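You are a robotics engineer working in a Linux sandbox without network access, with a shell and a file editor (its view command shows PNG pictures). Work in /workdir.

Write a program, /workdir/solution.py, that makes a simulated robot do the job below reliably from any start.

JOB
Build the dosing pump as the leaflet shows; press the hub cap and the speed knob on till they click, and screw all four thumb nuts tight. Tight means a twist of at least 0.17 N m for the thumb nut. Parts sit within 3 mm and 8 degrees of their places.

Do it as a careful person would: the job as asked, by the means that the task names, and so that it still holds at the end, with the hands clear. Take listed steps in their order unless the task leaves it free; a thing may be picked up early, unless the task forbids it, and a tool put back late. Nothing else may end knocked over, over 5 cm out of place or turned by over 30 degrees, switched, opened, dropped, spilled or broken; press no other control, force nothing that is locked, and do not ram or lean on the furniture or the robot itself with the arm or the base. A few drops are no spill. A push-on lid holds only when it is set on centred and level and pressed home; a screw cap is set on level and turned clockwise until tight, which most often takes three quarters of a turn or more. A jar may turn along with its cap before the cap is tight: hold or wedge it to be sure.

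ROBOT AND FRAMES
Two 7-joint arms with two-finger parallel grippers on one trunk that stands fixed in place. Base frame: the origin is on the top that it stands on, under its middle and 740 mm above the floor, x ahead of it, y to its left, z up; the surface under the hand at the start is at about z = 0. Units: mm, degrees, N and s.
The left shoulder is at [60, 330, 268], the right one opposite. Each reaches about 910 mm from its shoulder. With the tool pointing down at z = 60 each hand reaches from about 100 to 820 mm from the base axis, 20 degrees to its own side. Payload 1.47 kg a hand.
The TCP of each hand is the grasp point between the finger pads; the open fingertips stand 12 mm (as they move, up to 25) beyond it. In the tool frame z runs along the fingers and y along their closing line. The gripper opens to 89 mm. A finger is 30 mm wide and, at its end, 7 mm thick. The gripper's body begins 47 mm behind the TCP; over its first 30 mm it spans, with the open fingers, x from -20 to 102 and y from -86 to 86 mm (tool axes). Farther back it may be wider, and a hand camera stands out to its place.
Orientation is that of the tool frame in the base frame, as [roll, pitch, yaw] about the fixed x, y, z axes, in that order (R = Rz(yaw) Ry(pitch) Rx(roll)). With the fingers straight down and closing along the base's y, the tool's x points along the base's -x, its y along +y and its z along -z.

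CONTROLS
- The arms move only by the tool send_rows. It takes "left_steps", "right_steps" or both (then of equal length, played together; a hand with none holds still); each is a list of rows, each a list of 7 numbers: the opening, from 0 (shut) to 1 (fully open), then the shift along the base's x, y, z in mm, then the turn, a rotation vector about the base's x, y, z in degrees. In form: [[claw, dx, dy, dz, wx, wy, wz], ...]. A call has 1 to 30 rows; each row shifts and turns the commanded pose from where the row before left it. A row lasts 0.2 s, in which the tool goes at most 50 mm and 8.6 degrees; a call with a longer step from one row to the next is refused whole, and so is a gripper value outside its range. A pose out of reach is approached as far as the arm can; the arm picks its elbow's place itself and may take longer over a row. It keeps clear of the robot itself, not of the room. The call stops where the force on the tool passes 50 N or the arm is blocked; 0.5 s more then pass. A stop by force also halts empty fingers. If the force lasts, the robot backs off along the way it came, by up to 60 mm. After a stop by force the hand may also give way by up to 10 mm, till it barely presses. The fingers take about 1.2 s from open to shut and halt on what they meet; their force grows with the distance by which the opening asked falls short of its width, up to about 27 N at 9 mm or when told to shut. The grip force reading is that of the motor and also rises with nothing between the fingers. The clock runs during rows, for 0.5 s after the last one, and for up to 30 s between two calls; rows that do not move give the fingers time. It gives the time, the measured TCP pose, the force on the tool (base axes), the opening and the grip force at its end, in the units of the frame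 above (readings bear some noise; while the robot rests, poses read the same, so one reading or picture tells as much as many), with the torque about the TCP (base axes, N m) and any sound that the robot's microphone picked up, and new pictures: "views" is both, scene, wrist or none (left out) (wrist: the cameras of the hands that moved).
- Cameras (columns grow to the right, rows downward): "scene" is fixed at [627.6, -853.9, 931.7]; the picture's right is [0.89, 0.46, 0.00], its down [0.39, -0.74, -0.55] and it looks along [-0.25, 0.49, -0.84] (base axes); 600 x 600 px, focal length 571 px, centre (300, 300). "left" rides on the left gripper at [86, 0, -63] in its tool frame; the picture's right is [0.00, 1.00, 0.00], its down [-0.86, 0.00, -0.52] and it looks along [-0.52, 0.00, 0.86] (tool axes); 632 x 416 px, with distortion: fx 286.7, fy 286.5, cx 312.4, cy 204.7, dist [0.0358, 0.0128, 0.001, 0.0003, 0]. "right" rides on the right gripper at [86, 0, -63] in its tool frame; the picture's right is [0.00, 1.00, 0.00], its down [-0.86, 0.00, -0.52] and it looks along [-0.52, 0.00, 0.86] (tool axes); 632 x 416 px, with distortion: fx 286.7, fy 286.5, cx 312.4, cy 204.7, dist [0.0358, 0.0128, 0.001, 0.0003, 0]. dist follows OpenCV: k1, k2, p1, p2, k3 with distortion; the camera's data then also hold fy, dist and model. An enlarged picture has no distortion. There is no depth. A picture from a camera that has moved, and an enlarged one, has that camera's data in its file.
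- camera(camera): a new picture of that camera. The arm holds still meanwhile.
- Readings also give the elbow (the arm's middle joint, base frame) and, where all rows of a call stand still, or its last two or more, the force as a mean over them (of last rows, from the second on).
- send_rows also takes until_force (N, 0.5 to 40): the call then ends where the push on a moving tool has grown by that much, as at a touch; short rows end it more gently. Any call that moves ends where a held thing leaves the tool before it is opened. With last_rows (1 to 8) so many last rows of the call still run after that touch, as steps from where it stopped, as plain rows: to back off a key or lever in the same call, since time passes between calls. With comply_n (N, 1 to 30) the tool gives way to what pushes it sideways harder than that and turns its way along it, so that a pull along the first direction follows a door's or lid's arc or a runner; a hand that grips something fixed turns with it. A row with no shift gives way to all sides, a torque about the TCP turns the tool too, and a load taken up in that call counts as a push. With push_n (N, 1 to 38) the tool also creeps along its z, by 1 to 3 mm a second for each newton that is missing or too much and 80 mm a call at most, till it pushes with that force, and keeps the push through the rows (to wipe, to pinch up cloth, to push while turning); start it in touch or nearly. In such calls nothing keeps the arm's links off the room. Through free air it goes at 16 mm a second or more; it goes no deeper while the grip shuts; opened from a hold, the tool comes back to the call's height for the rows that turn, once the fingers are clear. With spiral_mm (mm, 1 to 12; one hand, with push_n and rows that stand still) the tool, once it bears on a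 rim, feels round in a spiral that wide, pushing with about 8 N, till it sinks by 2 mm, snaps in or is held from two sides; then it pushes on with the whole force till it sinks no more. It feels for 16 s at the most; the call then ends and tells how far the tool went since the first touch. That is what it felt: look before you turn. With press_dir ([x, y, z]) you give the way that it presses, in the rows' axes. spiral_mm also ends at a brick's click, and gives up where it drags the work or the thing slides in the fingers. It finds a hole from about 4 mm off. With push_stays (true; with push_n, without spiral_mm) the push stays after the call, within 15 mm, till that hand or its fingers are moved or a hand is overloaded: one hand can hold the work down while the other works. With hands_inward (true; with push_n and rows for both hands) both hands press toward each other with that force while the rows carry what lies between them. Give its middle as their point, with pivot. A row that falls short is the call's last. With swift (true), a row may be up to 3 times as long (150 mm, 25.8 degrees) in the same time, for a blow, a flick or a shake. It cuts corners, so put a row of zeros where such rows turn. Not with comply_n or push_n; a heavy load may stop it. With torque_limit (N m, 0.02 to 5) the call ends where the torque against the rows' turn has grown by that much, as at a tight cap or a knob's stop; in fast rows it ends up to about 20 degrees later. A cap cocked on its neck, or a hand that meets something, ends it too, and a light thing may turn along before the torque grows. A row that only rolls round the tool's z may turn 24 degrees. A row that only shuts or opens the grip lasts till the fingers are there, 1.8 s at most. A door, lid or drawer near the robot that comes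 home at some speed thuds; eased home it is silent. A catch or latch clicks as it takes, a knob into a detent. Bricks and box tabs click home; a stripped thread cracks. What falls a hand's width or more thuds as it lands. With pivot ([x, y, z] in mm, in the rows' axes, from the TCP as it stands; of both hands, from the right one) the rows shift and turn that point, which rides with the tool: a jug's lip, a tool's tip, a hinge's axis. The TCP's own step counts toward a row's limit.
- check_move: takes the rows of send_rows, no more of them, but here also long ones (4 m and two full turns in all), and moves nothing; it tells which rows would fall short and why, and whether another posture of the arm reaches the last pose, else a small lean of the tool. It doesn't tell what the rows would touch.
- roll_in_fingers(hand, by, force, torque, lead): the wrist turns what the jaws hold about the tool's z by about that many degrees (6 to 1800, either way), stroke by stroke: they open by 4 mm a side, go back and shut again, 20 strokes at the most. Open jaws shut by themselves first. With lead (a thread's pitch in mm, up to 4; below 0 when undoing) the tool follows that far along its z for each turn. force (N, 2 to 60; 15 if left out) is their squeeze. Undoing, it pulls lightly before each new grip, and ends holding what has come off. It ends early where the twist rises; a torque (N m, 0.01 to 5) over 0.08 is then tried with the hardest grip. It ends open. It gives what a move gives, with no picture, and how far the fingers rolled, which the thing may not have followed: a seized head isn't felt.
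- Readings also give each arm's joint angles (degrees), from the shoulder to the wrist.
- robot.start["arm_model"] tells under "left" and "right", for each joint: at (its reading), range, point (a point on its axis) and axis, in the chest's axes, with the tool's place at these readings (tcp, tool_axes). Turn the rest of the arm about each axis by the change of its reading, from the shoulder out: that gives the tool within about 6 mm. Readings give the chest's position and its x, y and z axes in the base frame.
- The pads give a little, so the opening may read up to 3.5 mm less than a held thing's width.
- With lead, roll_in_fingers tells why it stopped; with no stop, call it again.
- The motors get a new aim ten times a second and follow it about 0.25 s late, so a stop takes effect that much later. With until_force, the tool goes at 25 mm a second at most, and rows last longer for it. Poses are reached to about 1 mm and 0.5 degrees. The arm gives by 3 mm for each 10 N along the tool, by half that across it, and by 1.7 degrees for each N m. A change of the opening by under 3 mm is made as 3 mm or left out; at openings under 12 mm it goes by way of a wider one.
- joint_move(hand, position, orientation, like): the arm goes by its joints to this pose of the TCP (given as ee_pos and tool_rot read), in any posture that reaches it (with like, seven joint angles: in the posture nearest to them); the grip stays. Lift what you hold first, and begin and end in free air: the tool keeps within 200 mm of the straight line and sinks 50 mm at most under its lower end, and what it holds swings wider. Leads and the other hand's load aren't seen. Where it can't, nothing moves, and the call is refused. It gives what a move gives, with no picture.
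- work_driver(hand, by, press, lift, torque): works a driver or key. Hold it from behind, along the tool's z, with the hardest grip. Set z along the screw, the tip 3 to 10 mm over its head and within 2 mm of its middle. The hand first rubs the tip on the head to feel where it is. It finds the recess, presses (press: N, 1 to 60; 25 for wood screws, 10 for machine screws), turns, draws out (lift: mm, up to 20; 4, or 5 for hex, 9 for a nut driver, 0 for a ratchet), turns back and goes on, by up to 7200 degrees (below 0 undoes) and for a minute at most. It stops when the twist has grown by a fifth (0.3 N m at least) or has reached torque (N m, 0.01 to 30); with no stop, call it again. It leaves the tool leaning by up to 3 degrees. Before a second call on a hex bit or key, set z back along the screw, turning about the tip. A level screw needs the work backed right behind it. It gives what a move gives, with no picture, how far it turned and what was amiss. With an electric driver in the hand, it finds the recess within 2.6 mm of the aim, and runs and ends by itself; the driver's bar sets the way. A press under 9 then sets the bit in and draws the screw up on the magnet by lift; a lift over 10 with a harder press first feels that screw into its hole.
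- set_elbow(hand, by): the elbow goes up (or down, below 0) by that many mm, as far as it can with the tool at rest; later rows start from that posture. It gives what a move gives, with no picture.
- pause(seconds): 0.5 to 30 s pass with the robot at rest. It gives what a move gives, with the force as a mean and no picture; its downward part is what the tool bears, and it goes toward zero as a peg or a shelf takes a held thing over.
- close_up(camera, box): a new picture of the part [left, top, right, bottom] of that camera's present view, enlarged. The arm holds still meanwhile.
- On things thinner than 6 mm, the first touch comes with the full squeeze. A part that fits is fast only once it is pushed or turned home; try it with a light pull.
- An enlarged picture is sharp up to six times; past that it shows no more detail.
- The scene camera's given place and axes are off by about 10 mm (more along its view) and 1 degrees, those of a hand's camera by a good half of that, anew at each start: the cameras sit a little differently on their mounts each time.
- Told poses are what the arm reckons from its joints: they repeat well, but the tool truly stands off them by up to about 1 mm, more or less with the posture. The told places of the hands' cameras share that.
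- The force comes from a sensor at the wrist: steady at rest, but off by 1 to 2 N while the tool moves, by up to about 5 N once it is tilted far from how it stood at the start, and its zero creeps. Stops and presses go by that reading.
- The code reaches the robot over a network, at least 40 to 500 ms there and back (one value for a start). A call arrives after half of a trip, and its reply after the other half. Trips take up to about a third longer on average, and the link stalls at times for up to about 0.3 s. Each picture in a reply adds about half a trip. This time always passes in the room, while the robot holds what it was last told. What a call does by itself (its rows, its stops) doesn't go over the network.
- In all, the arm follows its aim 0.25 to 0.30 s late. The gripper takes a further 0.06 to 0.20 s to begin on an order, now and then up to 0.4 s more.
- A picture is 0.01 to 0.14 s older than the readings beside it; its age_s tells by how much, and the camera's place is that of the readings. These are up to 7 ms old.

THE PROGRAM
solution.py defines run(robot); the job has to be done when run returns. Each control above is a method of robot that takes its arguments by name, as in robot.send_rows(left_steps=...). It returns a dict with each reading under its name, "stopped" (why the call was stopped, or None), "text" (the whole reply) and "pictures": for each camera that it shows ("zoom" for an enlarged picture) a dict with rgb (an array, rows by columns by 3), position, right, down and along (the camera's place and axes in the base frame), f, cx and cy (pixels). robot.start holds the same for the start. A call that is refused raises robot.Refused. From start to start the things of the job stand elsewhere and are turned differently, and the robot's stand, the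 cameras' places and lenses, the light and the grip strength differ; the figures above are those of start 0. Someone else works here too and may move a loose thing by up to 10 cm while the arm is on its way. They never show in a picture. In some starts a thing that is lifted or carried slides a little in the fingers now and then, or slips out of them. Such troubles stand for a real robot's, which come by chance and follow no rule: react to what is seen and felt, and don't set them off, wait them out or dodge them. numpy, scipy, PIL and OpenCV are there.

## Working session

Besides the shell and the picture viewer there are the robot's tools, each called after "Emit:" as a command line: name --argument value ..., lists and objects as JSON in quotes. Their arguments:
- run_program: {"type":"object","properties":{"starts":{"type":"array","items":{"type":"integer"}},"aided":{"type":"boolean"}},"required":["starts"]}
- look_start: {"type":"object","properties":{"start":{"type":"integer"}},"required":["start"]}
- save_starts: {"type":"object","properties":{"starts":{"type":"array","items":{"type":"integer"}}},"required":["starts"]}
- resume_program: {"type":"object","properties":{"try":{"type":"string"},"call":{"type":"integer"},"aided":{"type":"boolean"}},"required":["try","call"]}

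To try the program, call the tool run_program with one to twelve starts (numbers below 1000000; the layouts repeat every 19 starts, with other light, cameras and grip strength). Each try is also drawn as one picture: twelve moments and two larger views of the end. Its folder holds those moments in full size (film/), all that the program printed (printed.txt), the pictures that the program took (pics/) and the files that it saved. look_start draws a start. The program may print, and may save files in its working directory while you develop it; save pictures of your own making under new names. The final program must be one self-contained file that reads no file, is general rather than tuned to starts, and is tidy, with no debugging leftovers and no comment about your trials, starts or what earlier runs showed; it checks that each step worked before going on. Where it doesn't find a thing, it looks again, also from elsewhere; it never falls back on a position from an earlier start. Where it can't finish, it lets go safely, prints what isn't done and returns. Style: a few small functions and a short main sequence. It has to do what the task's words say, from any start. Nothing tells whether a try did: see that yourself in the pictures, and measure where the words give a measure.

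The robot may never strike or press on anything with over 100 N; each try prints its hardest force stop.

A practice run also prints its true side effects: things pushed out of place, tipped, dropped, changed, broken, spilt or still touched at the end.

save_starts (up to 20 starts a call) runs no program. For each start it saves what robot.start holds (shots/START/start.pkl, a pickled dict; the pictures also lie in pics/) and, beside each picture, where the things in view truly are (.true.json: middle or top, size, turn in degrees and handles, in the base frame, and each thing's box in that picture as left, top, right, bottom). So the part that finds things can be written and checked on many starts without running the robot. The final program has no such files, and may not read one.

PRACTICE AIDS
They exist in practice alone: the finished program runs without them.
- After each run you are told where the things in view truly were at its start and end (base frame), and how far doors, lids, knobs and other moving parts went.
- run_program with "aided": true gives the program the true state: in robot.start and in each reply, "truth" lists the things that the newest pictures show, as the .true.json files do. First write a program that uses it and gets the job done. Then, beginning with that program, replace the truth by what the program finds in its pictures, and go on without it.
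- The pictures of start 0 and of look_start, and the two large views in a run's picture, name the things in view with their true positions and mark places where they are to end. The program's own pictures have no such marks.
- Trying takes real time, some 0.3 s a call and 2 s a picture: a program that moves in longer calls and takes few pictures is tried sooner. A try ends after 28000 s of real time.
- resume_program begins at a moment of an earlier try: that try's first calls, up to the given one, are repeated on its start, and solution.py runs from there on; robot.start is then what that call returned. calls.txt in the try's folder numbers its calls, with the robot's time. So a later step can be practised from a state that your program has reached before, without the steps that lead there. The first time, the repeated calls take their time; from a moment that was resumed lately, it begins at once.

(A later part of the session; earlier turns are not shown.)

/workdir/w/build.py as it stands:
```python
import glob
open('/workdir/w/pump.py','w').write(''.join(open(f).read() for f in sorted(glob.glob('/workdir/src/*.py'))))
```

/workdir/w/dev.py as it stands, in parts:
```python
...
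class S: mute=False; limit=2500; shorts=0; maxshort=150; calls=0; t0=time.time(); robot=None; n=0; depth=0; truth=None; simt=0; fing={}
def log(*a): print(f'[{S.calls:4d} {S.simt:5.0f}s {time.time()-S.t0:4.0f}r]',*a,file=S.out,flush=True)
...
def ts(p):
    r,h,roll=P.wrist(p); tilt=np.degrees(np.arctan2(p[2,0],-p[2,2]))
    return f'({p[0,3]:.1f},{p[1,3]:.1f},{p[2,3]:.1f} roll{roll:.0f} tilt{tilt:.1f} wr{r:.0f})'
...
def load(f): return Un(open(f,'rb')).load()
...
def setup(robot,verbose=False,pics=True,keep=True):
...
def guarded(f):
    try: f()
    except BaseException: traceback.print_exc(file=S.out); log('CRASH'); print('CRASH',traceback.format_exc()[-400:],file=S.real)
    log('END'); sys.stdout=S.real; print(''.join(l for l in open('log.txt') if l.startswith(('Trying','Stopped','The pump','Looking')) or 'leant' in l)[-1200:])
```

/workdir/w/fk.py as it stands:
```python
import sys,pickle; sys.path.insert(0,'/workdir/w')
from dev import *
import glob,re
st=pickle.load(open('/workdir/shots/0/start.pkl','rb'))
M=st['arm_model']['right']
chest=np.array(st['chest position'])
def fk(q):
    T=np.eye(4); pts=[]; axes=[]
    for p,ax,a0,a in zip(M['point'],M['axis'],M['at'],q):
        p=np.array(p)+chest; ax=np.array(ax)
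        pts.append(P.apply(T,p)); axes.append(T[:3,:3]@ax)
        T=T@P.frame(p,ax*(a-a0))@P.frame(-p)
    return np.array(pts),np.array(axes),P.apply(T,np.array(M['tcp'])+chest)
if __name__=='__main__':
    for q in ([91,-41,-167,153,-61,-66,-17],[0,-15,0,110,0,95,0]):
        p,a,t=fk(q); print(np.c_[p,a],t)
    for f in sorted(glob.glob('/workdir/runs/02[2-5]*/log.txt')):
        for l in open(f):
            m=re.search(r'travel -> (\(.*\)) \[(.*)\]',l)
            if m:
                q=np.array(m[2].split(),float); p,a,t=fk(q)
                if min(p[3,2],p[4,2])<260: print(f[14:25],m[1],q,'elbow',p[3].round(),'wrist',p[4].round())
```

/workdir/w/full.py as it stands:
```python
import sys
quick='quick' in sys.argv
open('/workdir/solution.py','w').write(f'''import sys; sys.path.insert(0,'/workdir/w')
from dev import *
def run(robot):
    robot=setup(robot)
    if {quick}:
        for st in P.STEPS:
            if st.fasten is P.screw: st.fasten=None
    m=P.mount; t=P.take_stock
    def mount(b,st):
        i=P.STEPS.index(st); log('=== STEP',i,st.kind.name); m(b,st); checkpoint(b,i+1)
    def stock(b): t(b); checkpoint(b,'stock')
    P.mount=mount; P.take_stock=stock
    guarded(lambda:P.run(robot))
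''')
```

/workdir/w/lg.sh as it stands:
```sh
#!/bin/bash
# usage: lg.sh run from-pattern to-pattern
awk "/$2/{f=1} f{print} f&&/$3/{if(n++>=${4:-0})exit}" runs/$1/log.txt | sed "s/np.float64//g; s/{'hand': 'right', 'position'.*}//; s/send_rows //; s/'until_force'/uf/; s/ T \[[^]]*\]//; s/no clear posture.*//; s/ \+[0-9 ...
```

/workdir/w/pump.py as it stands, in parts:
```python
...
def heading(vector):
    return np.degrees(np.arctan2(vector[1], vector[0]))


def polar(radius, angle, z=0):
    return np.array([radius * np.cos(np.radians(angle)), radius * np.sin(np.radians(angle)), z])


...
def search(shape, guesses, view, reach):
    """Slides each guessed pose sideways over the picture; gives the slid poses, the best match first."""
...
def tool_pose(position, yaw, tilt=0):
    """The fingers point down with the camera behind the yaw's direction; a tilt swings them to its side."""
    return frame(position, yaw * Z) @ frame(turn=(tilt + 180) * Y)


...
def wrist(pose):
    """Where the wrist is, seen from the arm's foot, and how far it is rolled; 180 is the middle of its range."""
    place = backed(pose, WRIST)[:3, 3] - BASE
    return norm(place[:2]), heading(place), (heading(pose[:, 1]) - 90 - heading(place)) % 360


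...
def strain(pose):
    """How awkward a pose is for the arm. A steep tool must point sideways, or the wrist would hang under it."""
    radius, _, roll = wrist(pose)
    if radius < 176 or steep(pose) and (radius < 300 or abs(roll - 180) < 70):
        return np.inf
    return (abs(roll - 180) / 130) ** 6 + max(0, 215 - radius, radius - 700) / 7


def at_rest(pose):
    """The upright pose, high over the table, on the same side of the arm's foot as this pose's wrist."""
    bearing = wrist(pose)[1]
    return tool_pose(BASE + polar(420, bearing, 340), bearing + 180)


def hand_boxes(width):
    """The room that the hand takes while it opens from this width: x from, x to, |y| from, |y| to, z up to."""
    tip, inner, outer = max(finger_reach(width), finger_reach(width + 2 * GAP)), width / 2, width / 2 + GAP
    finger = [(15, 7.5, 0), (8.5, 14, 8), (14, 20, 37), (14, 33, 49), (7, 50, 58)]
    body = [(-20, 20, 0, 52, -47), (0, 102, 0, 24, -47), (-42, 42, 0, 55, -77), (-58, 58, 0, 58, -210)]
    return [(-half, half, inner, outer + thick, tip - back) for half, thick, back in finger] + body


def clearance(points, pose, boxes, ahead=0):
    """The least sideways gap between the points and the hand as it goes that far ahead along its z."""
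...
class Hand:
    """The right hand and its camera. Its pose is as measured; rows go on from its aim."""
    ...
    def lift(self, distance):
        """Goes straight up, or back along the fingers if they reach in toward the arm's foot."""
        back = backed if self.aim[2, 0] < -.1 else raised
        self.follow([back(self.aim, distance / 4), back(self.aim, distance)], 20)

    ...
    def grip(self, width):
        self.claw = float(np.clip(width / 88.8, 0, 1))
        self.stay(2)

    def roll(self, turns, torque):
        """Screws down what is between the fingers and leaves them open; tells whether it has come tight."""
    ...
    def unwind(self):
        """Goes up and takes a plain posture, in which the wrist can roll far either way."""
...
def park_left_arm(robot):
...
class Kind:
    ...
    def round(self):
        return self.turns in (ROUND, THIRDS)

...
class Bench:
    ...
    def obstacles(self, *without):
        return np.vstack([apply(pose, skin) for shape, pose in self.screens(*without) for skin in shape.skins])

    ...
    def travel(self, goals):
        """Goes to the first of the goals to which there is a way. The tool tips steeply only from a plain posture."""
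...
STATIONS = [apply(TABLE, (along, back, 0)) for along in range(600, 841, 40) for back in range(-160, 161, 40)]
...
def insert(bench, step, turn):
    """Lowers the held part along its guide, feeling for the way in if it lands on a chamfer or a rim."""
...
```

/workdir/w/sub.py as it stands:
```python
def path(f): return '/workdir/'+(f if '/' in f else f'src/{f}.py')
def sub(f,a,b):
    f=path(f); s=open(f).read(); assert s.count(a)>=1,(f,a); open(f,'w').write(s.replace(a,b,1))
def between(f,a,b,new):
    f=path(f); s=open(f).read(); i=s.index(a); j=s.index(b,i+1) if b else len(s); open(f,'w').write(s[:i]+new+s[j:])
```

```bash
cd /workdir && python3 - <<'E'
import sys; sys.path.insert(0,'w')
from sub import *
sub('e_hand','''    """The upright pose, high over the table, on the same side of the arm's foot as this pose's wrist."""
    bearing = wrist(pose)[1]''','''    """An upright pose high over the table, on the side of this pose's wrist but away from the trunk."""
    bearing = min(wrist(pose)[1], 50)''')
E
python3 w/build.py; python3 w/full.py; cp solution.py w/x_full.py; cat > w/x_steep.py <<'E'
import sys; sys.path.insert(0,'/workdir/w')
from dev import *
import fk
def run(robot,key):
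    robot=setup(robot,pics=False,keep=False)
    def main():
        b,_,_=load(f'/workdir/runs/028_start{key}/cp_stock.pkl'); b.hand=P.Hand(robot); h=b.hand
        P.park_left_arm(robot); h.lift(max(380-h.pose[2,3],0))
        h.grip(22); rng=np.random.default_rng(key); n=0
        S.maxshort=1000
        while n<40:
            be=rng.uniform(-20,90); r=rng.choice([140,200,300,450,600])
            start=P.tool_pose(P.BASE+P.polar(r,be,130),be+rng.uniform(130,230),-22 if r<180 else rng.choice([-22,-12,0]))
            place=P.STATIONS[rng.integers(len(P.STATIONS))]
            goal=P.tool_pose(place+85*P.Z,P.heading(place-P.BASE)+rng.uniform(95,265),rng.choice([68,68,57]))
            ob=b.obstacles()
            if P.strain(start)>10 or P.strain(goal)>3 or min(P.clearance(ob,p,P.hand_boxes(22),20) for p in (start,goal))<15: continue
            try:
                b.travel([start]); j0=np.round(h.joints); s0=h.pose
                b.travel([goal]); n+=1
                p,_,_=fk.fk(h.joints)
                log('RES',ts(s0),j0,'->',ts(goal),np.round(h.joints),'wristz',p[4,2].round(),'elbowz',p[3,2].round())
                if n%5==0: h.unwind(); log('RES unwound',np.round(h.joints))
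            except P.Trouble as t:
                log('RES trouble',t,ts(goal)); h.unwind()
    guarded(main)
E
cat > solution.py <<'E'
import sys; sys.path.insert(0,'/workdir/w')
import numpy as np
def run(robot):
    keys=[s for s in (58,62) if abs(np.load(f'/workdir/w/first{s}.npy')-robot.start['pictures']['right']['position']).max()<.5]
    if keys:
        import x_steep; x_steep.run(robot,keys[0])
    else:
        import x_full; x_full.run(robot)
E
```

```text
(no output)
```

Emit:
run_program --starts '[77,86,94,58,62,81]'

```text
start 77: the program ran to its end; ended at 1695 s after 712 calls; force stops 0; side effects: none; picture: runs/031_start77/film.png
truly, at the start (base frame, mm): pump motor middle [333.0, -313.0, 69.0], turned 81.0 degrees; thrust washer middle [297.0, -108.0, 22.0], turned -48.0 degrees; drive disc middle [200.0, 0.0, 25.0], turned -48.0 degrees; roller pin middle [148.0, -47.0, 22.0], turned -48.0 degrees; roller middle [367.0, -73.0, 9.0], turned 132.0 degrees; roller pin middle [181.0, -85.0, 22.0], turned -48.0 degrees; roller middle [91.0, 16.0, 10.0], turned -9.0 degrees; roller pin middle [215.0, -122.0, 22.0], turned -48.0 degrees; roller middle [444.0, -175.0, 10.0], turned 81.0 degrees; keeper disc middle [250.0, -56.0, 24.0], turned -48.0 degrees; track housing middle [454.0, -440.0, 28.0], turned 133.0 degrees; inlet fitting middle [596.0, -342.0, 15.0], turned 126.0 degrees; outlet fitting middle [633.0, -583.0, 27.0], turned 164.0 degrees; pump cover middle [635.0, -458.0, 30.0], turned -45.0 degrees; hub cap middle [79.0, -163.0, 7.0], turned 176.0 degrees; speed knob middle [103.0, -209.0, 9.0], turned -165.0 degrees
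truly, at the end (base frame, mm): pump motor middle [332.0, -313.0, 69.0], turned 81.0 degrees; thrust washer middle [328.0, -343.0, 64.0], turned -176.0 degrees; roller middle [341.0, -326.0, 85.0], turned -135.0 degrees; roller pin middle [335.0, -362.0, 87.0], turned 3.0 degrees; roller middle [308.0, -339.0, 85.0], turned 102.0 degrees; keeper disc middle [328.0, -343.0, 98.0], turned -159.0 degrees; track housing middle [327.0, -343.0, 90.0], turned 80.0 degrees; inlet fitting middle [383.0, -371.0, 102.0], turned 80.0 degrees; outlet fitting middle [389.0, -335.0, 102.0], turned 80.0 degrees; pump cover middle [327.0, -343.0, 128.0], turned -10.0 degrees; hub cap middle [327.0, -343.0, 110.0], turned 107.0 degrees; speed knob middle [343.0, -250.0, 72.0], turned -142.0 degrees; thumb nut middle [294.0, -297.0, 131.0], turned -108.0 degrees; thumb nut middle [360.0, -389.0, 131.0], turned -126.0 degrees; thumb nut middle [373.0, -310.0, 131.0], turned -37.0 degrees; thumb nut middle [281.0, -376.0, 131.0], turned 11.0 degrees
The pump is built.

start 86: the program ran to its end; ended at 1180 s after 708 calls; force stops 0; side effects: none; picture: runs/031_start86/film.png
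truly, at the start (base frame, mm): pump motor middle [332.0, -304.0, 69.0], turned -45.0 degrees; thrust washer middle [276.0, -120.0, 22.0], turned -45.0 degrees; roller pin middle [124.0, -67.0, 22.0], turned -45.0 degrees; roller middle [147.0, -258.0, 9.0], turned -53.0 degrees; roller middle [124.0, -225.0, 10.0], turned 179.0 degrees; keeper disc middle [226.0, -71.0, 24.0], turned -45.0 degrees; track housing middle [452.0, -418.0, 28.0], turned -41.0 degrees; inlet fitting middle [735.0, -423.0, 15.0], turned -152.0 degrees; outlet fitting middle [363.0, -514.0, 15.0], turned 99.0 degrees; pump cover middle [654.0, -449.0, 30.0], turned -47.0 degrees; hub cap middle [196.0, -388.0, 7.0], turned 175.0 degrees; speed knob middle [395.0, -179.0, 9.0], turned 33.0 degrees; thumb nut middle [762.0, -551.0, 8.0], turned -59.0 degrees; thumb nut middle [530.0, -351.0, 8.0], turned -5.0 degrees; thumb nut middle [427.0, -235.0, 8.0], turned 8.0 degrees; thumb nut middle [559.0, -673.0, 8.0], turned 39.0 degrees
truly, at the end (base frame, mm): pump motor middle [332.0, -304.0, 69.0], turned -45.0 degrees; roller pin middle [317.0, -303.0, 87.0], turned -3.0 degrees; keeper disc middle [311.0, -283.0, 98.0], turned -45.0 degrees; track housing middle [312.0, -283.0, 90.0], turned -45.0 degrees; inlet fitting middle [257.0, -312.0, 102.0], turned -45.0 degrees; outlet fitting middle [283.0, -337.0, 102.0], turned -45.0 degrees; pump cover middle [311.0, -283.0, 128.0], turned -45.0 degrees; hub cap middle [311.0, -283.0, 110.0], turned -137.0 degrees; speed knob middle [395.0, -179.0, 9.0], turned 33.0 degrees; thumb nut middle [762.0, -551.0, 8.0], turned -59.0 degrees; thumb nut middle [368.0, -283.0, 131.0], turned -18.0 degrees; thumb nut middle [427.0, -235.0, 8.0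], turned 8.0 degrees; thumb nut middle [255.0, -283.0, 131.0], turned 69.0 degrees; dosing pump leaflet middle [507.0, -39.0, 133.0], turned -45.0 degrees
CRASH ^^^^^^^^^^^^^^^^
  File "/workdir/w/pump.py", line 670, in call
    return getattr(self.robot, control)(**arguments)
           ~~~~~~~~~~~~~~~~~~~~~~~~~~~~^^^^^^^^^^^^^
  File "/workdir/w/dev.py", line 27, in g
    if S.calls>S.limit or S.shorts>S.maxshort: raise KeyboardInterrupt('budget')
                                               ^^^^^^^^^^^^^^^^^^^^^^^^^^^^^^^^^
KeyboardInterrupt: budget

start 94: the program ran to its end; ended at 1820 s after 725 calls; force stops 0; side effects: none; picture: runs/031_start94/film.png
truly, at the start (base frame, mm): pump motor middle [337.0, -289.0, 69.0], turned 15.0 degrees; thrust washer middle [226.0, -132.0, 22.0], turned -44.0 degrees; drive disc middle [122.0, -31.0, 25.0], turned -44.0 degrees; roller middle [358.0, -86.0, 10.0], turned 58.0 degrees; roller pin middle [109.0, -116.0, 22.0], turned -44.0 degrees; roller middle [217.0, -380.0, 10.0], turned -58.0 degrees; roller middle [290.0, -94.0, 9.0], turned 124.0 degrees; keeper disc middle [176.0, -83.0, 24.0], turned -44.0 degrees; track housing middle [413.0, -460.0, 28.0], turned -52.0 degrees; inlet fitting middle [678.0, -615.0, 15.0], turned 173.0 degrees; outlet fitting middle [514.0, -674.0, 15.0], turned -110.0 degrees; pump cover middle [628.0, -463.0, 30.0], turned -46.0 degrees; hub cap middle [34.0, -217.0, 7.0], turned -177.0 degrees; speed knob middle [291.0, 13.0, 9.0], turned -109.0 degrees; thumb nut middle [563.0, -536.0, 20.0], turned -155.0 degrees; thumb nut middle [582.0, -635.0, 20.0], turned -124.0 degrees
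truly, at the end (base frame, mm): pump motor middle [337.0, -289.0, 69.0], turned 15.0 degrees; roller middle [303.0, -276.0, 85.0], turned -121.0 degrees; keeper disc middle [308.0, -297.0, 98.0], turned 135.0 degrees; track housing middle [308.0, -297.0, 90.0], turned 15.0 degrees; inlet fitting middle [306.0, -359.0, 102.0], turned 15.0 degrees; outlet fitting middle [341.0, -349.0, 102.0], turned 15.0 degrees; pump cover middle [308.0, -297.0, 128.0], turned -75.0 degrees; hub cap middle [308.0, -297.0, 110.0], turned 120.0 degrees; speed knob middle [399.0, -273.0, 72.0], turned -171.0 degrees; thumb nut middle [337.0, -248.0, 131.0], turned -136.0 degrees; thumb nut middle [357.0, -325.0, 131.0], turned -111.0 degrees; thumb nut middle [279.0, -346.0, 131.0], turned -35.0 degrees; thumb nut middle [259.0, -268.0, 131.0], turned 93.0 degrees; dosing pump leaflet middle [564.0, -88.0, 133.0], turned -50.0 degrees; cover parts board middle [606.0, -519.0, 10.0], turned -46.0 degrees
Trying again, since the thumb nut was not gripped.
The pump is built.

start 58: the program ran to its end; ended at 1012 s after 488 calls; force stops 0; side effects: none; picture: runs/031_start58/film.png
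truly, at the start (base frame, mm): pump motor middle [333.0, -313.0, 69.0], turned 81.0 degrees; thrust washer middle [297.0, -108.0, 22.0], turned -48.0 degrees; drive disc middle [200.0, 0.0, 25.0], turned -48.0 degrees; roller pin middle [148.0, -47.0, 22.0], turned -48.0 degrees; roller middle [367.0, -73.0, 9.0], turned 132.0 degrees; roller pin middle [181.0, -85.0, 22.0], turned -48.0 degrees; roller pin middle [215.0, -122.0, 22.0], turned -48.0 degrees; roller middle [444.0, -175.0, 10.0], turned 81.0 degrees; keeper disc middle [250.0, -56.0, 24.0], turned -48.0 degrees; track housing middle [454.0, -440.0, 28.0], turned 133.0 degrees; inlet fitting middle [596.0, -342.0, 15.0], turned 126.0 degrees; outlet fitting middle [633.0, -583.0, 27.0], turned 164.0 degrees; pump cover middle [635.0, -458.0, 30.0], turned -45.0 degrees; thumb nut middle [753.0, -446.0, 8.0], turned -43.0 degrees; thumb nut middle [478.0, -566.0, 8.0], turned -62.0 degrees; thumb nut middle [376.0, -541.0, 8.0], turned -41.0 degrees
truly, at the end (base frame, mm): pump motor middle [333.0, -313.0, 69.0], turned 81.0 degrees; thrust washer middle [297.0, -108.0, 22.0], turned -48.0 degrees; drive disc middle [200.0, 0.0, 25.0], turned -48.0 degrees; roller pin middle [148.0, -47.0, 22.0], turned -48.0 degrees; roller middle [367.0, -73.0, 9.0], turned 132.0 degrees; roller pin middle [181.0, -85.0, 22.0], turned -48.0 degrees; roller middle [91.0, 16.0, 10.0], turned -9.0 degrees; roller pin middle [215.0, -122.0, 22.0], turned -48.0 degrees; roller middle [444.0, -175.0, 10.0], turned 81.0 degrees; keeper disc middle [250.0, -56.0, 24.0], turned -48.0 degrees; track housing middle [454.0, -440.0, 28.0], turned 133.0 degrees; inlet fitting middle [596.0, -342.0, 15.0], turned 126.0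 degrees; outlet fitting middle [633.0, -583.0, 27.0], turned 164.0 degrees; pump cover middle [635.0, -458.0, 30.0], turned -45.0 degrees; hub cap middle [79.0, -163.0, 7.0], turned 176.0 degrees; speed knob middle [103.0, -209.0, 9.0], turned -165.0 degrees

start 62: the program ran to its end; ended at 1094 s after 483 calls; force stops 0; side effects: none; picture: runs/031_start62/film.png
truly, at the start (base frame, mm): pump motor middle [500.0, -261.0, 69.0], turned -57.0 degrees; thrust washer middle [339.0, -100.0, 22.0], turned -48.0 degrees; drive disc middle [241.0, 7.0, 25.0], turned -48.0 degrees; roller pin middle [223.0, -77.0, 22.0], turned -48.0 degrees; roller middle [276.0, -255.0, 9.0], turned -143.0 degrees; roller pin middle [257.0, -114.0, 22.0], turned -48.0 degrees; keeper disc middle [291.0, -49.0, 24.0], turned -48.0 degrees; track housing middle [317.0, -305.0, 28.0], turned -133.0 degrees; inlet fitting middle [712.0, -331.0, 15.0], turned -110.0 degrees; outlet fitting middle [588.0, -621.0, 15.0], turned -141.0 degrees; pump cover middle [670.0, -423.0, 30.0], turned -45.0 degrees; hub cap middle [329.0, 36.0, 7.0], turned 107.0 degrees; speed knob middle [170.0, 94.0, 9.0], turned 113.0 degrees; thumb nut middle [724.0, -573.0, 8.0], turned -120.0 degrees; thumb nut middle [418.0, -460.0, 8.0], turned 95.0 degrees; thumb nut middle [353.0, -397.0, 8.0], turned 55.0 degrees
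truly, at the end (base frame, mm): pump motor middle [500.0, -261.0, 69.0], turned -57.0 degrees; thrust washer middle [339.0, -100.0, 22.0], turned -48.0 degrees; drive disc middle [241.0, 7.0, 25.0], turned -48.0 degrees; roller pin middle [189.0, -40.0, 22.0], turned -48.0 degrees; roller middle [53.0, -88.0, 10.0], turned -5.0 degrees; roller pin middle [223.0, -77.0, 22.0], turned -48.0 degrees; roller middle [276.0, -255.0, 9.0], turned -143.0 degrees; roller pin middle [257.0, -114.0, 22.0], turned -48.0 degrees; roller middle [134.0, -186.0, 10.0], turned -165.0 degrees; keeper disc middle [291.0, -49.0, 24.0], turned -48.0 degrees; track housing middle [317.0, -305.0, 28.0], turned -133.0 degrees; inlet fitting middle [712.0, -331.0, 15.0], turned -110.0 degrees; outlet fitting middle [588.0, -621.0, 15.0], turned -141.0 degrees; pump cover middle [670.0, -423.0, 30.0], turned -45.0 degrees; hub cap middle [329.0, 36.0, 7.0], turned 107.0 degrees; speed knob middle [170.0, 94.0, 9.0], turned 113.0 degrees

start 81: the program ran to its end; ended at 1575 s after 737 calls; force stops 0; side effects: none; picture: runs/031_start81/film.png
truly, at the start (base frame, mm): pump motor middle [500.0, -261.0, 69.0], turned -57.0 degrees; thrust washer middle [339.0, -100.0, 22.0], turned -48.0 degrees; drive disc middle [241.0, 7.0, 25.0], turned -48.0 degrees; roller pin middle [189.0, -40.0, 22.0], turned -48.0 degrees; roller middle [53.0, -88.0, 10.0], turned -5.0 degrees; roller pin middle [223.0, -77.0, 22.0], turned -48.0 degrees; roller middle [134.0, -186.0, 10.0], turned -165.0 degrees; keeper disc middle [291.0, -49.0, 24.0], turned -48.0 degrees; track housing middle [317.0, -305.0, 28.0], turned -133.0 degrees; inlet fitting middle [712.0, -331.0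, 15.0], turned -110.0 degrees; outlet fitting middle [588.0, -621.0, 15.0], turned -141.0 degrees; pump cover middle [670.0, -423.0, 30.0], turned -45.0 degrees; speed knob middle [170.0, 94.0, 9.0], turned 113.0 degrees; thumb nut middle [724.0, -573.0, 8.0], turned -120.0 degrees; thumb nut middle [418.0, -460.0, 8.0], turned 95.0 degrees; thumb nut middle [353.0, -397.0, 8.0], turned 55.0 degrees
truly, at the end (base frame, mm): pump motor middle [500.0, -261.0, 69.0], turned -57.0 degrees; thrust washer middle [483.0, -236.0, 64.0], turned -76.0 degrees; roller pin middle [485.0, -257.0, 87.0], turned -15.0 degrees; roller pin middle [502.0, -225.0, 87.0], turned -140.0 degrees; keeper disc middle [485.0, -236.0, 98.0], turned -57.0 degrees; track housing middle [485.0, -236.0, 90.0], turned -57.0 degrees; inlet fitting middle [425.0, -253.0, 102.0], turned -57.0 degrees; outlet fitting middle [445.0, -283.0, 102.0], turned -57.0 degrees; pump cover middle [484.0, -235.0, 128.0], turned -57.0 degrees; hub cap middle [484.0, -236.0, 110.0], turned 64.0 degrees; speed knob middle [535.0, -315.0, 72.0], turned -5.0 degrees; thumb nut middle [539.0, -248.0, 131.0], turned -94.0 degrees; thumb nut middle [429.0, -224.0, 131.0], turned 89.0 degrees; thumb nut middle [496.0, -180.0, 131.0], turned 37.0 degrees; thumb nut middle [472.0, -291.0, 131.0], turned -76.0 degrees; dosing pump leaflet middle [627.0, -65.0, 133.0], turned -45.0 degrees
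Trying again, since the roller was not gripped.
The pump is built.
```

```bash
cd /workdir; cat runs/031_start{58,62}/log.txt | grep "RES" | sed 's/^.*RES //' | python3 -c "
import sys,re,numpy as np
J=[]
for l in sys.stdin:
    m=re.search(r'-> \(.*roll(\d+) tilt([-\d.]+) wr(\d+)\) \[(.*)\] wristz (\S+) elbowz (\S+)',l)
    if m: J.append([*map(float,m[4].split()),float(m[5]),float(m[6])])
    elif 'trouble' in l: print(l.strip()[:150])
J=np.array(J); print(len(J),J.min(0),J.max(0))"; W=230 w/lg.sh 031_start86 "=== STEP 16" "CRASH" 0 | grep -v "check:" | head -20;  W=230 w/lg.sh 031_start86 "=== STEP 16" "CRASH" 0 | grep "check:" | cut -c20-200| sed 's/row [0-9]*//; s/by [0-9.]* mm and [0-9.]* deg//' | sort | uniq -c | sort -rn | head -5
```

```text
trouble there is no free way (565.7,-622.3,85.0 roll100 tilt57.0 wr484)
trouble there is no free way (565.7,-565.7,85.0 roll290 tilt57.0 wr590)
trouble there is no free way (480.8,-650.5,85.0 roll272 tilt68.0 wr460)
trouble there is no free way (565.7,-565.7,85.0 roll81 tilt68.0 wr530)
trouble there is no free way (537.4,-650.5,85.0 roll77 tilt68.0 wr572)
trouble there is no free way (396.0,-622.3,85.0 roll287 tilt68.0 wr441)
trouble there is no free way (452.5,-678.8,85.0 roll96 tilt68.0 wr417)
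trouble there is no free way (594.0,-537.4,85.0 roll251 tilt68.0 wr419)
trouble there is no free way (452.5,-622.3,85.0 roll67 tilt68.0 wr528)
trouble there is no free way (537.4,-594.0,85.0 roll73 tilt68.0 wr560)
80 [ -71.    6.  -24.   74.  -99.   48. -163.  225.  394.] [ 24.  55.  20. 150. 104.  81. 160. 277. 554.]
[ 665  1167s] === STEP 16 thumb nut
Traceback (most recent call last):
  File "/workdir/w/dev.py", line 106, in guarded
    try: f()
         ~^^
  File "/workdir/w/x_full.py", line 13, in <lambda>
    guarded(lambda:P.run(robot))
                   ~~~~~^^^^^^^
  File "/workdir/w/pump.py", line 1577, in run
    mount(bench, remaining[0])
    ~~~~~^^^^^^^^^^^^^^^^^^^^^
  File "/workdir/w/x_full.py", line 10, in mount
    i=P.STEPS.index(st); log('=== STEP',i,st.kind.name); m(b,st); checkpoint(b,i+1)
                                                         ~^^^^^^
  File "/workdir/w/pump.py", line 1555, in mount
    persist(place, bench, step)
    ~~~~~~~^^^^^^^^^^^^^^^^^^^^
  File "/workdir/w/pump.py", line 1528, in persist
    return task(bench, step)
  File "/workdir/w/pump.py", line 1467, in place
     43 ck: (: the arm is stretched; short rees; 
```

```bash
cd /workdir && W=420 w/lg.sh 031_start77 "=== STEP 14" "=== STEP 15" 0 | tail -22; grep -h "roll_in_fingers" runs/031_start{77,81,94,86}/log.txt | sed 's/.*.by.: \([0-9]*\).*lead.: 1}/\1/; s/ F .* J / /' | cut -c1-330 | head -12
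```

```text
[ 528   778s]   travel -> (294.2,-296.1,211.8 roll177 tilt-0.1 wr237) [ -1. -50.   8. 158.   6.  71.  -4.]
[ 529   778s]   fit#183 LANDMARKS (327.7,-342.8,0.7 y80.6 l0.0) d=[ 0.28 -0.3   0.04] t=[0.   0.   0.07] share=0.71 spread=0.70 len=369
[ 530   778s]   fit#184 guide14 (327.8,-342.6,0.7 y80.6 l0.0) d=[ 0.11  0.12 -0.  ] t=[ 0.  0. -0.] share=0.76 spread=0.66 len=43
[ 531   778s]   fit#185 NUT (294.6,-296.0,184.0 y-174.3 l0.3) d=[0.27 0.18 0.51] t=[-0.02  0.14  0.04] share=0.82 spread=0.79 len=149
[ 531   778s] hold [ 0.49 -0.16 27.79] axis [  0.14  -0.   -57.3 ] w 24.8
[ 531   778s] aim (294.3,-296.9,151.4 roll178 tilt0.1 wr236)
[ 533   782s]   n=9 {uf: 6} [ 294.1 -297.2  162.9] w 24.8 F [ 0.  -0.6 -0.8] 
[ 533   782s]   feel left 0.5 off goal [-0.17 -0.31 11.46] [-0.16  0.02  0.14]
[ 534   784s]   n=4 {uf: 6} [ 294.3 -297.   157.8] w 24.8 F [ 0.  -0.7 -0.1] stopped in row 4 TOUCH
[ 534   784s]   feel left 3.1 off goal [ 0.03 -0.11  6.36] [-0.02  0.02  0.11]
[ 537   786s]   fit#186 NUT (294.7,-296.7,130.2 y-174.4 l0.3) d=[0.07 0.11 0.26] t=[-0.13  0.3  -0.05] share=0.81 spread=0.79 len=208
[ 541   790s]   travel -> (294.5,-296.7,190.5 roll217 tilt-0.1 wr238) [  9. -48.  -1. 162.  -1.  67. -36.]
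[ 542   790s]   fit#187 LANDMARKS (327.4,-342.8,0.5 y80.7 l0.0) d=[-0.34 -0.03 -0.17] t=[0.   0.   0.09] share=0.77 spread=0.75 len=227
[ 543   792s]   n=6 {uf: 6} [ 294.5 -296.6  160.8] w 30.8 F [ 0.2 -0.9 -0.2] 
[ 543   792s]   feel left 0.5 off goal [0.23 0.29 9.36] [-0.    0.14  0.1 ]
[ 544   858s]   roll_in_fingers n=0 {'hand': 'right', 'by': 1800, 'force': 20, 'torque': 0.24, 'lead': 1} [ 294.9 -296.9  158.1] w 37.5 F [ 0.  -0.7 -0.3] J [-34. -58.  40. 164.  35.  71. 163.] fingers rolled: 1130.0 | strokes: 7
[ 545   920s]   roll_in_fingers n=0 {'hand': 'right', 'by': 1800, 'force': 20, 'torque': 0.24, 'lead': 1} [ 294.7 -296.9  155.6] w 37.2 F [-0.3 -0.6 -0.2] J [-32. -57.  39. 164.  34.  70. 164.] fingers rolled: 900.0 | strokes: 6
[ 546   946s]   roll_in_fingers n=0 {'hand': 'right', 'by': (1412.2357760927293), 'force': 20, 'torque': 0.24, 'lead': 1} [ 294.4 -297.   154.8] w 35.5 F [-0.4 -0.7 -0.3] J [-20. -50.  28. 165.  24.  64. 118.] fingers rolled: 145.0 | strokes: 3 | stopped: the twist at the wrist rose to the torque asked for
[ 548   947s]   fit#188 NUT (294.4,-297.1,124.3 y-174.4 l0.2) d=[ 0.01 -0.36  0.84] t=[ 0.34 -0.26 -0.07] share=0.69 spread=0.67 len=209
[ 550   953s]   joint_move n=0  [ 476.  -270.7  339.9] w 35.5 F [-0.3 -0.4 -0.4] J [  7. -11.   1. 110.   0.  81.   0.] 
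[ 550   953s] CHECKPOINT 15 call 550
[ 550   953s] === STEP 15 thumb nut
1800 [ 294.9 -296.9  158.1] w 37.5 [-34. -58.  40. 164.  35.  71. 163.] fingers rolled: 1130.0 | strokes: 7
1800 [ 294.7 -296.9  155.6] w 37.2 [-32. -57.  39. 164.  34.  70. 164.] fingers rolled: 900.0 | strokes: 6
 [ 294.4 -297.   154.8] w 35.5 [-20. -50.  28. 165.  24.  64. 118.] fingers rolled: 145.0 | strokes: 3 | stopped: the twist at the wrist rose to the torque asked for
1800 [ 360.4 -388.9  157.6] w 36.5 [-69. -47.  55. 152.  41.  66. 175.] fingers rolled: 1120.0 | strokes: 7
1800 [ 360.6 -388.9  154.9] w 35.2 [-71. -48.  56. 152.  42.  66. 175.] fingers rolled: 900.0 | strokes: 6
 [ 360.4 -389.   154.7] w 35.5 [-50. -34.  38. 154.  24.  56. 116.] fingers rolled: 145.0 | strokes: 3 | stopped: the twist at the wrist rose to the torque asked for
1800 [ 281.5 -375.7  157.6] w 88.5 [-64. -71.  48. 164.  45.  82. 175.] fingers rolled: 590.0 | strokes: 4
1800 [ 281.3 -375.8  148.6] w 57.2 [ -2. -48. -10. 168.  -8.  61.  15.] fingers rolled: 333.0 | strokes: 3
1800 [ 281.2 -375.9  148.3] w 57.2 [-67. -72.  50. 164.  48.  83. 175.] fingers rolled: 930.0 | strokes: 6
 [ 281.3 -375.8  148.2] w 35.2 [-44. -55.  32. 167.  29.  67. 110.] fingers rolled: 321.0 | strokes: 4 | stopped: the twist at the wrist rose to the torque asked for
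1800 [ 373.2 -309.8  157.7] w 37.2 [-57. -46.  57. 151.  41.  66. 176.] fingers rolled: 1090.0 | strokes: 7
1800 [ 373.8 -309.9  155.6] w 36.5 [-57. -46.  56. 151.  42.  65. 175.] fingers rolled: 900.0 | strokes: 6
```

```bash
cd /workdir && W=260 w/lg.sh 031_start77 "=== STEP 16" "=== STEP 17" 0 | tail -16; for s in 81 94 86; do echo; grep -h "roll_in_fingers" runs/031_start$s/log.txt | sed 's/.*.by.: \([0-9]*\).*lead.: 1}/\1/; s/ F .* J / /' | cut -c1-150; done; grep -c "check:" runs/031_start{77,81,94,86}/log.txt;  grep "check:" runs/031_start86/log.txt | awk '{print $2}' | cut -c1-2 | uniq -c; W=200 w/lg.sh 031_start86 "=== STEP 15" "=== STEP 16" 0 | head -20; W=200 w/lg.sh 031_start86 "=== STEP 16" "CRASH" 0 | head -8;  grep -A30 Traceback runs/031_start86/log.txt | grep "in [a-z_]*$"
```

```text
[ 603  1164s]   feel left 0.5 off goal [ 0.05  0.03 11.44] [-0.12  0.14 -0.14]
[ 604  1165s]   n=4 {uf: 6} [ 281.2 -375.8  159.7] w 24.8 F [ 0.  -0.5 -0.3] stopped in row 4 TOUCH
[ 604  1165s]   feel left 2.9 off goal [0.45 0.03 6.14] [-0.09  0.1  -0.1 ]
[ 607  1168s]   fit#200 NUT (281.7,-375.5,130.3 y-174.2 l0.3) d=[0.12 0.09 0.58] t=[-0.13  0.31 -0.01] share=0.81 spread=0.79 len=208
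[ 611  1171s]   travel -> (282.1,-375.6,191.2 roll192 tilt0.0 wr227) [-11. -51.  -1. 163.  -1.  68. -11.]
[ 612  1171s]   fit#201 LANDMARKS (327.0,-342.3,0.4 y80.5 l0.0) d=[-0.37  0.16  0.07] t=[ 0.    0.   -0.29] share=0.69 spread=0.67 len=168
[ 613  1173s]   n=7 {uf: 6} [ 280.5 -374.4  160.8] w 30.8 F [-0.1 -0.4 -0.2] 
[ 613  1173s]   feel left 1.0 off goal [-0.25  1.43  7.24] [ 0.1 -0.1  0.1]
[ 614  1251s]   roll_in_fingers n=0 {'hand': 'right', 'by': 1800, 'force': 20, 'torque': 0.24, 'lead': 1} [ 281.5 -375.7  157.6] w 88.5 F [-0.1 -0.8 -0.4] J [-64. -71.  48. 164.  45.  82. 175.] fingers rolled: 590.0 | strokes: 4
[ 615  1316s]   roll_in_fingers n=0 {'hand': 'right', 'by': 1800, 'force': 20, 'torque': 0.24, 'lead': 1} [ 281.3 -375.8  148.6] w 57.2 F [ 0.  -0.4 -0.2] J [ -2. -48. -10. 168.  -8.  61.  15.] fingers rolled: 333.0 | strokes: 3
[ 616  1381s]   roll_in_fingers n=0 {'hand': 'right', 'by': 1800, 'force': 20, 'torque': 0.24, 'lead': 1} [ 281.2 -375.9  148.3] w 57.2 F [ 0.2 -0.2 -0.4] J [-67. -72.  50. 164.  48.  83. 175.] fingers rolled: 930.0 | strokes: 6
[ 617  1419s]   roll_in_fingers n=0 {'hand': 'right', 'by': (1703.56520065209), 'force': 20, 'torque': 0.24, 'lead': 1} [ 281.3 -375.8  148.2] w 35.2 F [ 0.4 -0.1 -0.5] J [-44. -55.  32. 167.  29.  67. 110.] fingers rolled: 321.0 | strokes: 4 | stopped: the tw
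[ 619  1420s]   fit#202 NUT (280.9,-375.5,123.9 y-174.6 l0.1) d=[-0.2  -0.45  0.46] t=[ 0.25 -0.39 -0.07] share=0.69 spread=0.67 len=207
[ 621  1425s]   joint_move n=0  [ 470.1 -423.3  340.2] w 35.2 F [ 0.1 -0.2 -0.3] J [-15. -11.   2. 110.   0.  81.  -0.] 
[ 621  1425s] CHECKPOINT 17 call 621
[ 621  1425s] === STEP 17 thumb nut

1800 [ 539.4 -247.6  156.7] w 37.1 [ 16.   8.  -6. 120.   1.  52. 154.] fingers rolled: 1060.0 | strokes: 7
1800 [ 538.9 -248.2  152.4] w 35.3 [ 15.   8.  -6. 120.   0.  52. 155.] fingers rolled: 900.0 | strokes: 6
 [ 539.9 -247.5  152.6] w 35.6 [  5.   8.   5. 120.  -1.  52.  -8.] fingers rolled: 246.0 | strokes: 4 | stopped: the twist at the wrist rose to the t
1800 [ 428.7 -224.   157.6] w 35.3 [ -6. -12.  22. 142.   6.  49. 151.] fingers rolled: 1040.0 | strokes: 7
1800 [ 428.9 -223.8  155.2] w 35.3 [-48. -24.  62. 141.  27.  53. 175.] fingers rolled: 940.0 | strokes: 6
 [ 428.4 -223.5  154.7] w 35.6 [-17. -13.  33. 142.   9.  49.  32.] fingers rolled: 183.0 | strokes: 4 | stopped: the twist at the wrist rose to the t
1800 [ 496.2 -180.   158.1] w 35.3 [ 14.   3.   5. 126.  -1.  51. 150.] fingers rolled: 1030.0 | strokes: 7
1800 [ 496.3 -180.1  155.2] w 35.3 [ 14.   4.   5. 125.  -1.  51. 150.] fingers rolled: 900.0 | strokes: 6
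 [ 496.5 -180.3  154. ] w 35.6 [ 10.   4.  10. 125.  -1.  51.   5.] fingers rolled: 272.0 | strokes: 4 | stopped: the twist at the wrist rose to the t
1800 [ 472.8 -290.8  156.9] w 38.2 [ -3.  -5.   8. 135.   1.  50. 150.] fingers rolled: 1000.0 | strokes: 7
1800 [ 472.2 -290.8  154.4] w 38.2 [ -4.  -5.   9. 136.   1.  49. 150.] fingers rolled: 900.0 | strokes: 6
 [ 472.  -290.4  152.3] w 37.1 [  0.  -5.   5. 136.  -0.  48.  59.] fingers rolled: 298.0 | strokes: 4 | stopped: the twist at the wrist rose to the t

1800 [ 336.5 -247.8  157.6] w 37.2 [-27. -41.  42. 156.  30.  61. 168.] fingers rolled: 1090.0 | strokes: 7
1800 [ 335.5 -248.3  154. ] w 35.2 [-25. -40.  40. 157.  30.  60. 168.] fingers rolled: 900.0 | strokes: 6
 [ 336.8 -248.1  153.8] w 35.6 [  6. -31.  10. 158.   8.  54.  33.] fingers rolled: 183.0 | strokes: 4 | stopped: the twist at the wrist rose to the t
1800 [ 279.4 -345.7  156.6] w 38.0 [-40. -62.  35. 167.  33.  72. 158.] fingers rolled: 1030.0 | strokes: 7
1800 [ 279.7 -345.6  152.6] w 38.0 [-40. -61.  36. 168.  33.  71. 159.] fingers rolled: 900.0 | strokes: 6
 [ 279.4 -345.5  151. ] w 37.2 [-11. -52.   8. 170.   6.  61.  48.] fingers rolled: 246.0 | strokes: 4 | stopped: the twist at the wrist rose to the t
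1800 [ 258.3 -269.1  158.1] w 35.2 [-21. -66.  36. 168.  34.  76. 141.] fingers rolled: 1070.0 | strokes: 7
1800 [ 259.4 -268.3  155.4] w 35.2 [-21. -66.  36. 168.  35.  76. 141.] fingers rolled: 900.0 | strokes: 6
 [ 259.2 -268.2  154.3] w 35.6 [ 19. -55.  -2. 170.  -1.  64.  -8.] fingers rolled: 230.0 | strokes: 4 | stopped: the twist at the wrist rose to the t
1800 [ 356.7 -325.7  157.7] w 38.0 [-57. -51.  54. 154.  43.  68. 176.] fingers rolled: 1080.0 | strokes: 7
1800 [ 355.9 -325.4  154.4] w 37.6 [-58. -52.  55. 154.  45.  68. 175.] fingers rolled: 900.0 | strokes: 6
 [ 356.9 -325.7  153.9] w 35.6 [-18. -32.  19. 158.  13.  52.  33.] fingers rolled: 173.0 | strokes: 4 | stopped: the twist at the wrist rose to the t

1800 [ 367.1 -282.5  157.2] w 37.6 [-45. -41.  51. 152.  36.  62. 176.] fingers rolled: 1110.0 | strokes: 7
1800 [ 367.  -282.2  154.8] w 37.6 [-46. -42.  53. 152.  37.  62. 176.] fingers rolled: 900.0 | strokes: 6
 [ 367.8 -282.4  153.9] w 37.6 [-31. -32.  39. 154.  24.  56. 119.] fingers rolled: 134.0 | strokes: 3 | stopped: the twist at the wrist rose to the t
1800 [ 254.6 -283.2  157.5] w 38.0 [-22. -66.  34. 169.  32.  77. 130.] fingers rolled: 1060.0 | strokes: 7
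1800 [ 254.7 -282.8  155.1] w 37.3 [-24. -67.  35. 169.  34.  77. 139.] fingers rolled: 910.0 | strokes: 6
 [ 254.8 -282.8  154.2] w 36.3 [ 12. -57.   1. 171.   2.  66.   9.] fingers rolled: 183.0 | strokes: 4 | stopped: the twist at the wrist rose to the t
runs/031_start77/log.txt:0
runs/031_start81/log.txt:0
runs/031_start94/log.txt:0
runs/031_start86/log.txt:151
     10 49
     10 50
     10 51
     10 52
     10 53
      4 54
      2 57
     10 58
     10 59
     10 60
     10 61
     10 62
      2 63
      4 66
     10 67
     10 68
     10 69
      9 70
[ 577   953s] === STEP 15 thumb nut
[ 578   953s]   check: (row 10: the arm is stretched; short by 22.0 mm and 2.0 degrees; 
[ 579   953s]   check: (row 9: the arm is stretched; short by 16.0 mm and 2.0 degrees; 
[ 580   953s]   check: (row 9: the arm is stretched; short by 27.0 mm and 3.0 degrees; 
[ 581   953s]   check: (row 10: the arm is stretched; short by 4.0 mm and 0.0 degrees; 
[ 582   953s]   check: (row 10: the arm is stretched; short by 24.0 mm and 3.0 degrees; 
[ 583   953s]   check: (row 10: the arm is stretched; short by 33.0 mm and 4.0 degrees; 
[ 584   953s]   check: (row 11: the arm is stretched; short by 32.0 mm and 4.0 degrees; 
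[ 585   953s]   check: (row 10: the arm is stretched; short by 24.0 mm and 4.0 degrees; 
[ 586   953s]   check: (row 10: the arm is stretched; short by 32.0 mm and 5.0 degrees; 
[ 587   953s]   check: (row 10: the arm is stretched; short by 5.0 mm and 0.0 degrees; 
[ 588   953s]   check: (row 10: the arm is stretched; short by 24.0 mm and 2.0 degrees; 
[ 589   953s]   check: (row 10: the arm is stretched; short by 33.0 mm and 3.0 degrees; 
[ 590   953s]   check: (row 10: the arm is stretched; short by 22.0 mm and 2.0 degrees; 
[ 591   953s]   check: (row 9: the arm is stretched; short by 14.0 mm and 1.0 degrees; 
[ 592   953s]   check: (row 9: the arm is stretched; short by 27.0 mm and 2.0 degrees; 
[ 593   953s]   check: (row 10: the arm is stretched; short by 5.0 mm and 0.0 degrees; 
[ 594   953s]   check: (row 10: the arm is stretched; short by 25.0 mm and 2.0 degrees; 
[ 595   953s]   check: (row 10: the arm is stretched; short by 34.0 mm and 3.0 degrees; 
[ 596   953s]   check: (row 10: the arm is stretched; short by 22.0 mm and 3.0 degrees; 
[ 665  1167s] === STEP 16 thumb nut
[ 666  1167s]   check: (row 11: the arm is stretched; short by 22.0 mm and 2.0 degrees; 
[ 667  1167s]   check: (row 10: the arm is stretched; short by 24.0 mm and 3.0 degrees; 
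[ 668  1167s]   check: (row 10: the arm is stretched; short by 30.0 mm and 4.0 degrees; 
[ 669  1167s]   check: (row 10: the arm is stretched; short by 4.0 mm and 0.0 degrees; 
[ 670  1167s]   check: (row 10: the arm is stretched; short by 29.0 mm and 3.0 degrees; 
[ 671  1167s]   check: (row 10: the arm is stretched; short by 34.0 mm and 4.0 degrees; 
[ 672  1167s]   check: (row 10: the arm is stretched; short by 4.0 mm and 0.0 degrees; 
  File "/workdir/w/dev.py", line 106, in guarded
  File "/workdir/w/pump.py", line 1577, in run
  File "/workdir/w/x_full.py", line 10, in mount
  File "/workdir/w/pump.py", line 1555, in mount
  File "/workdir/w/pump.py", line 1528, in persist
  File "/workdir/w/pump.py", line 1467, in place
  File "/workdir/w/pump.py", line 1358, in fetch
  File "/workdir/w/dev.py", line 53, in g
  File "/workdir/w/pump.py", line 1185, in direct_plan
  File "/workdir/w/pump.py", line 1167, in first_in_reach
  File "/workdir/w/pump.py", line 943, in route
```

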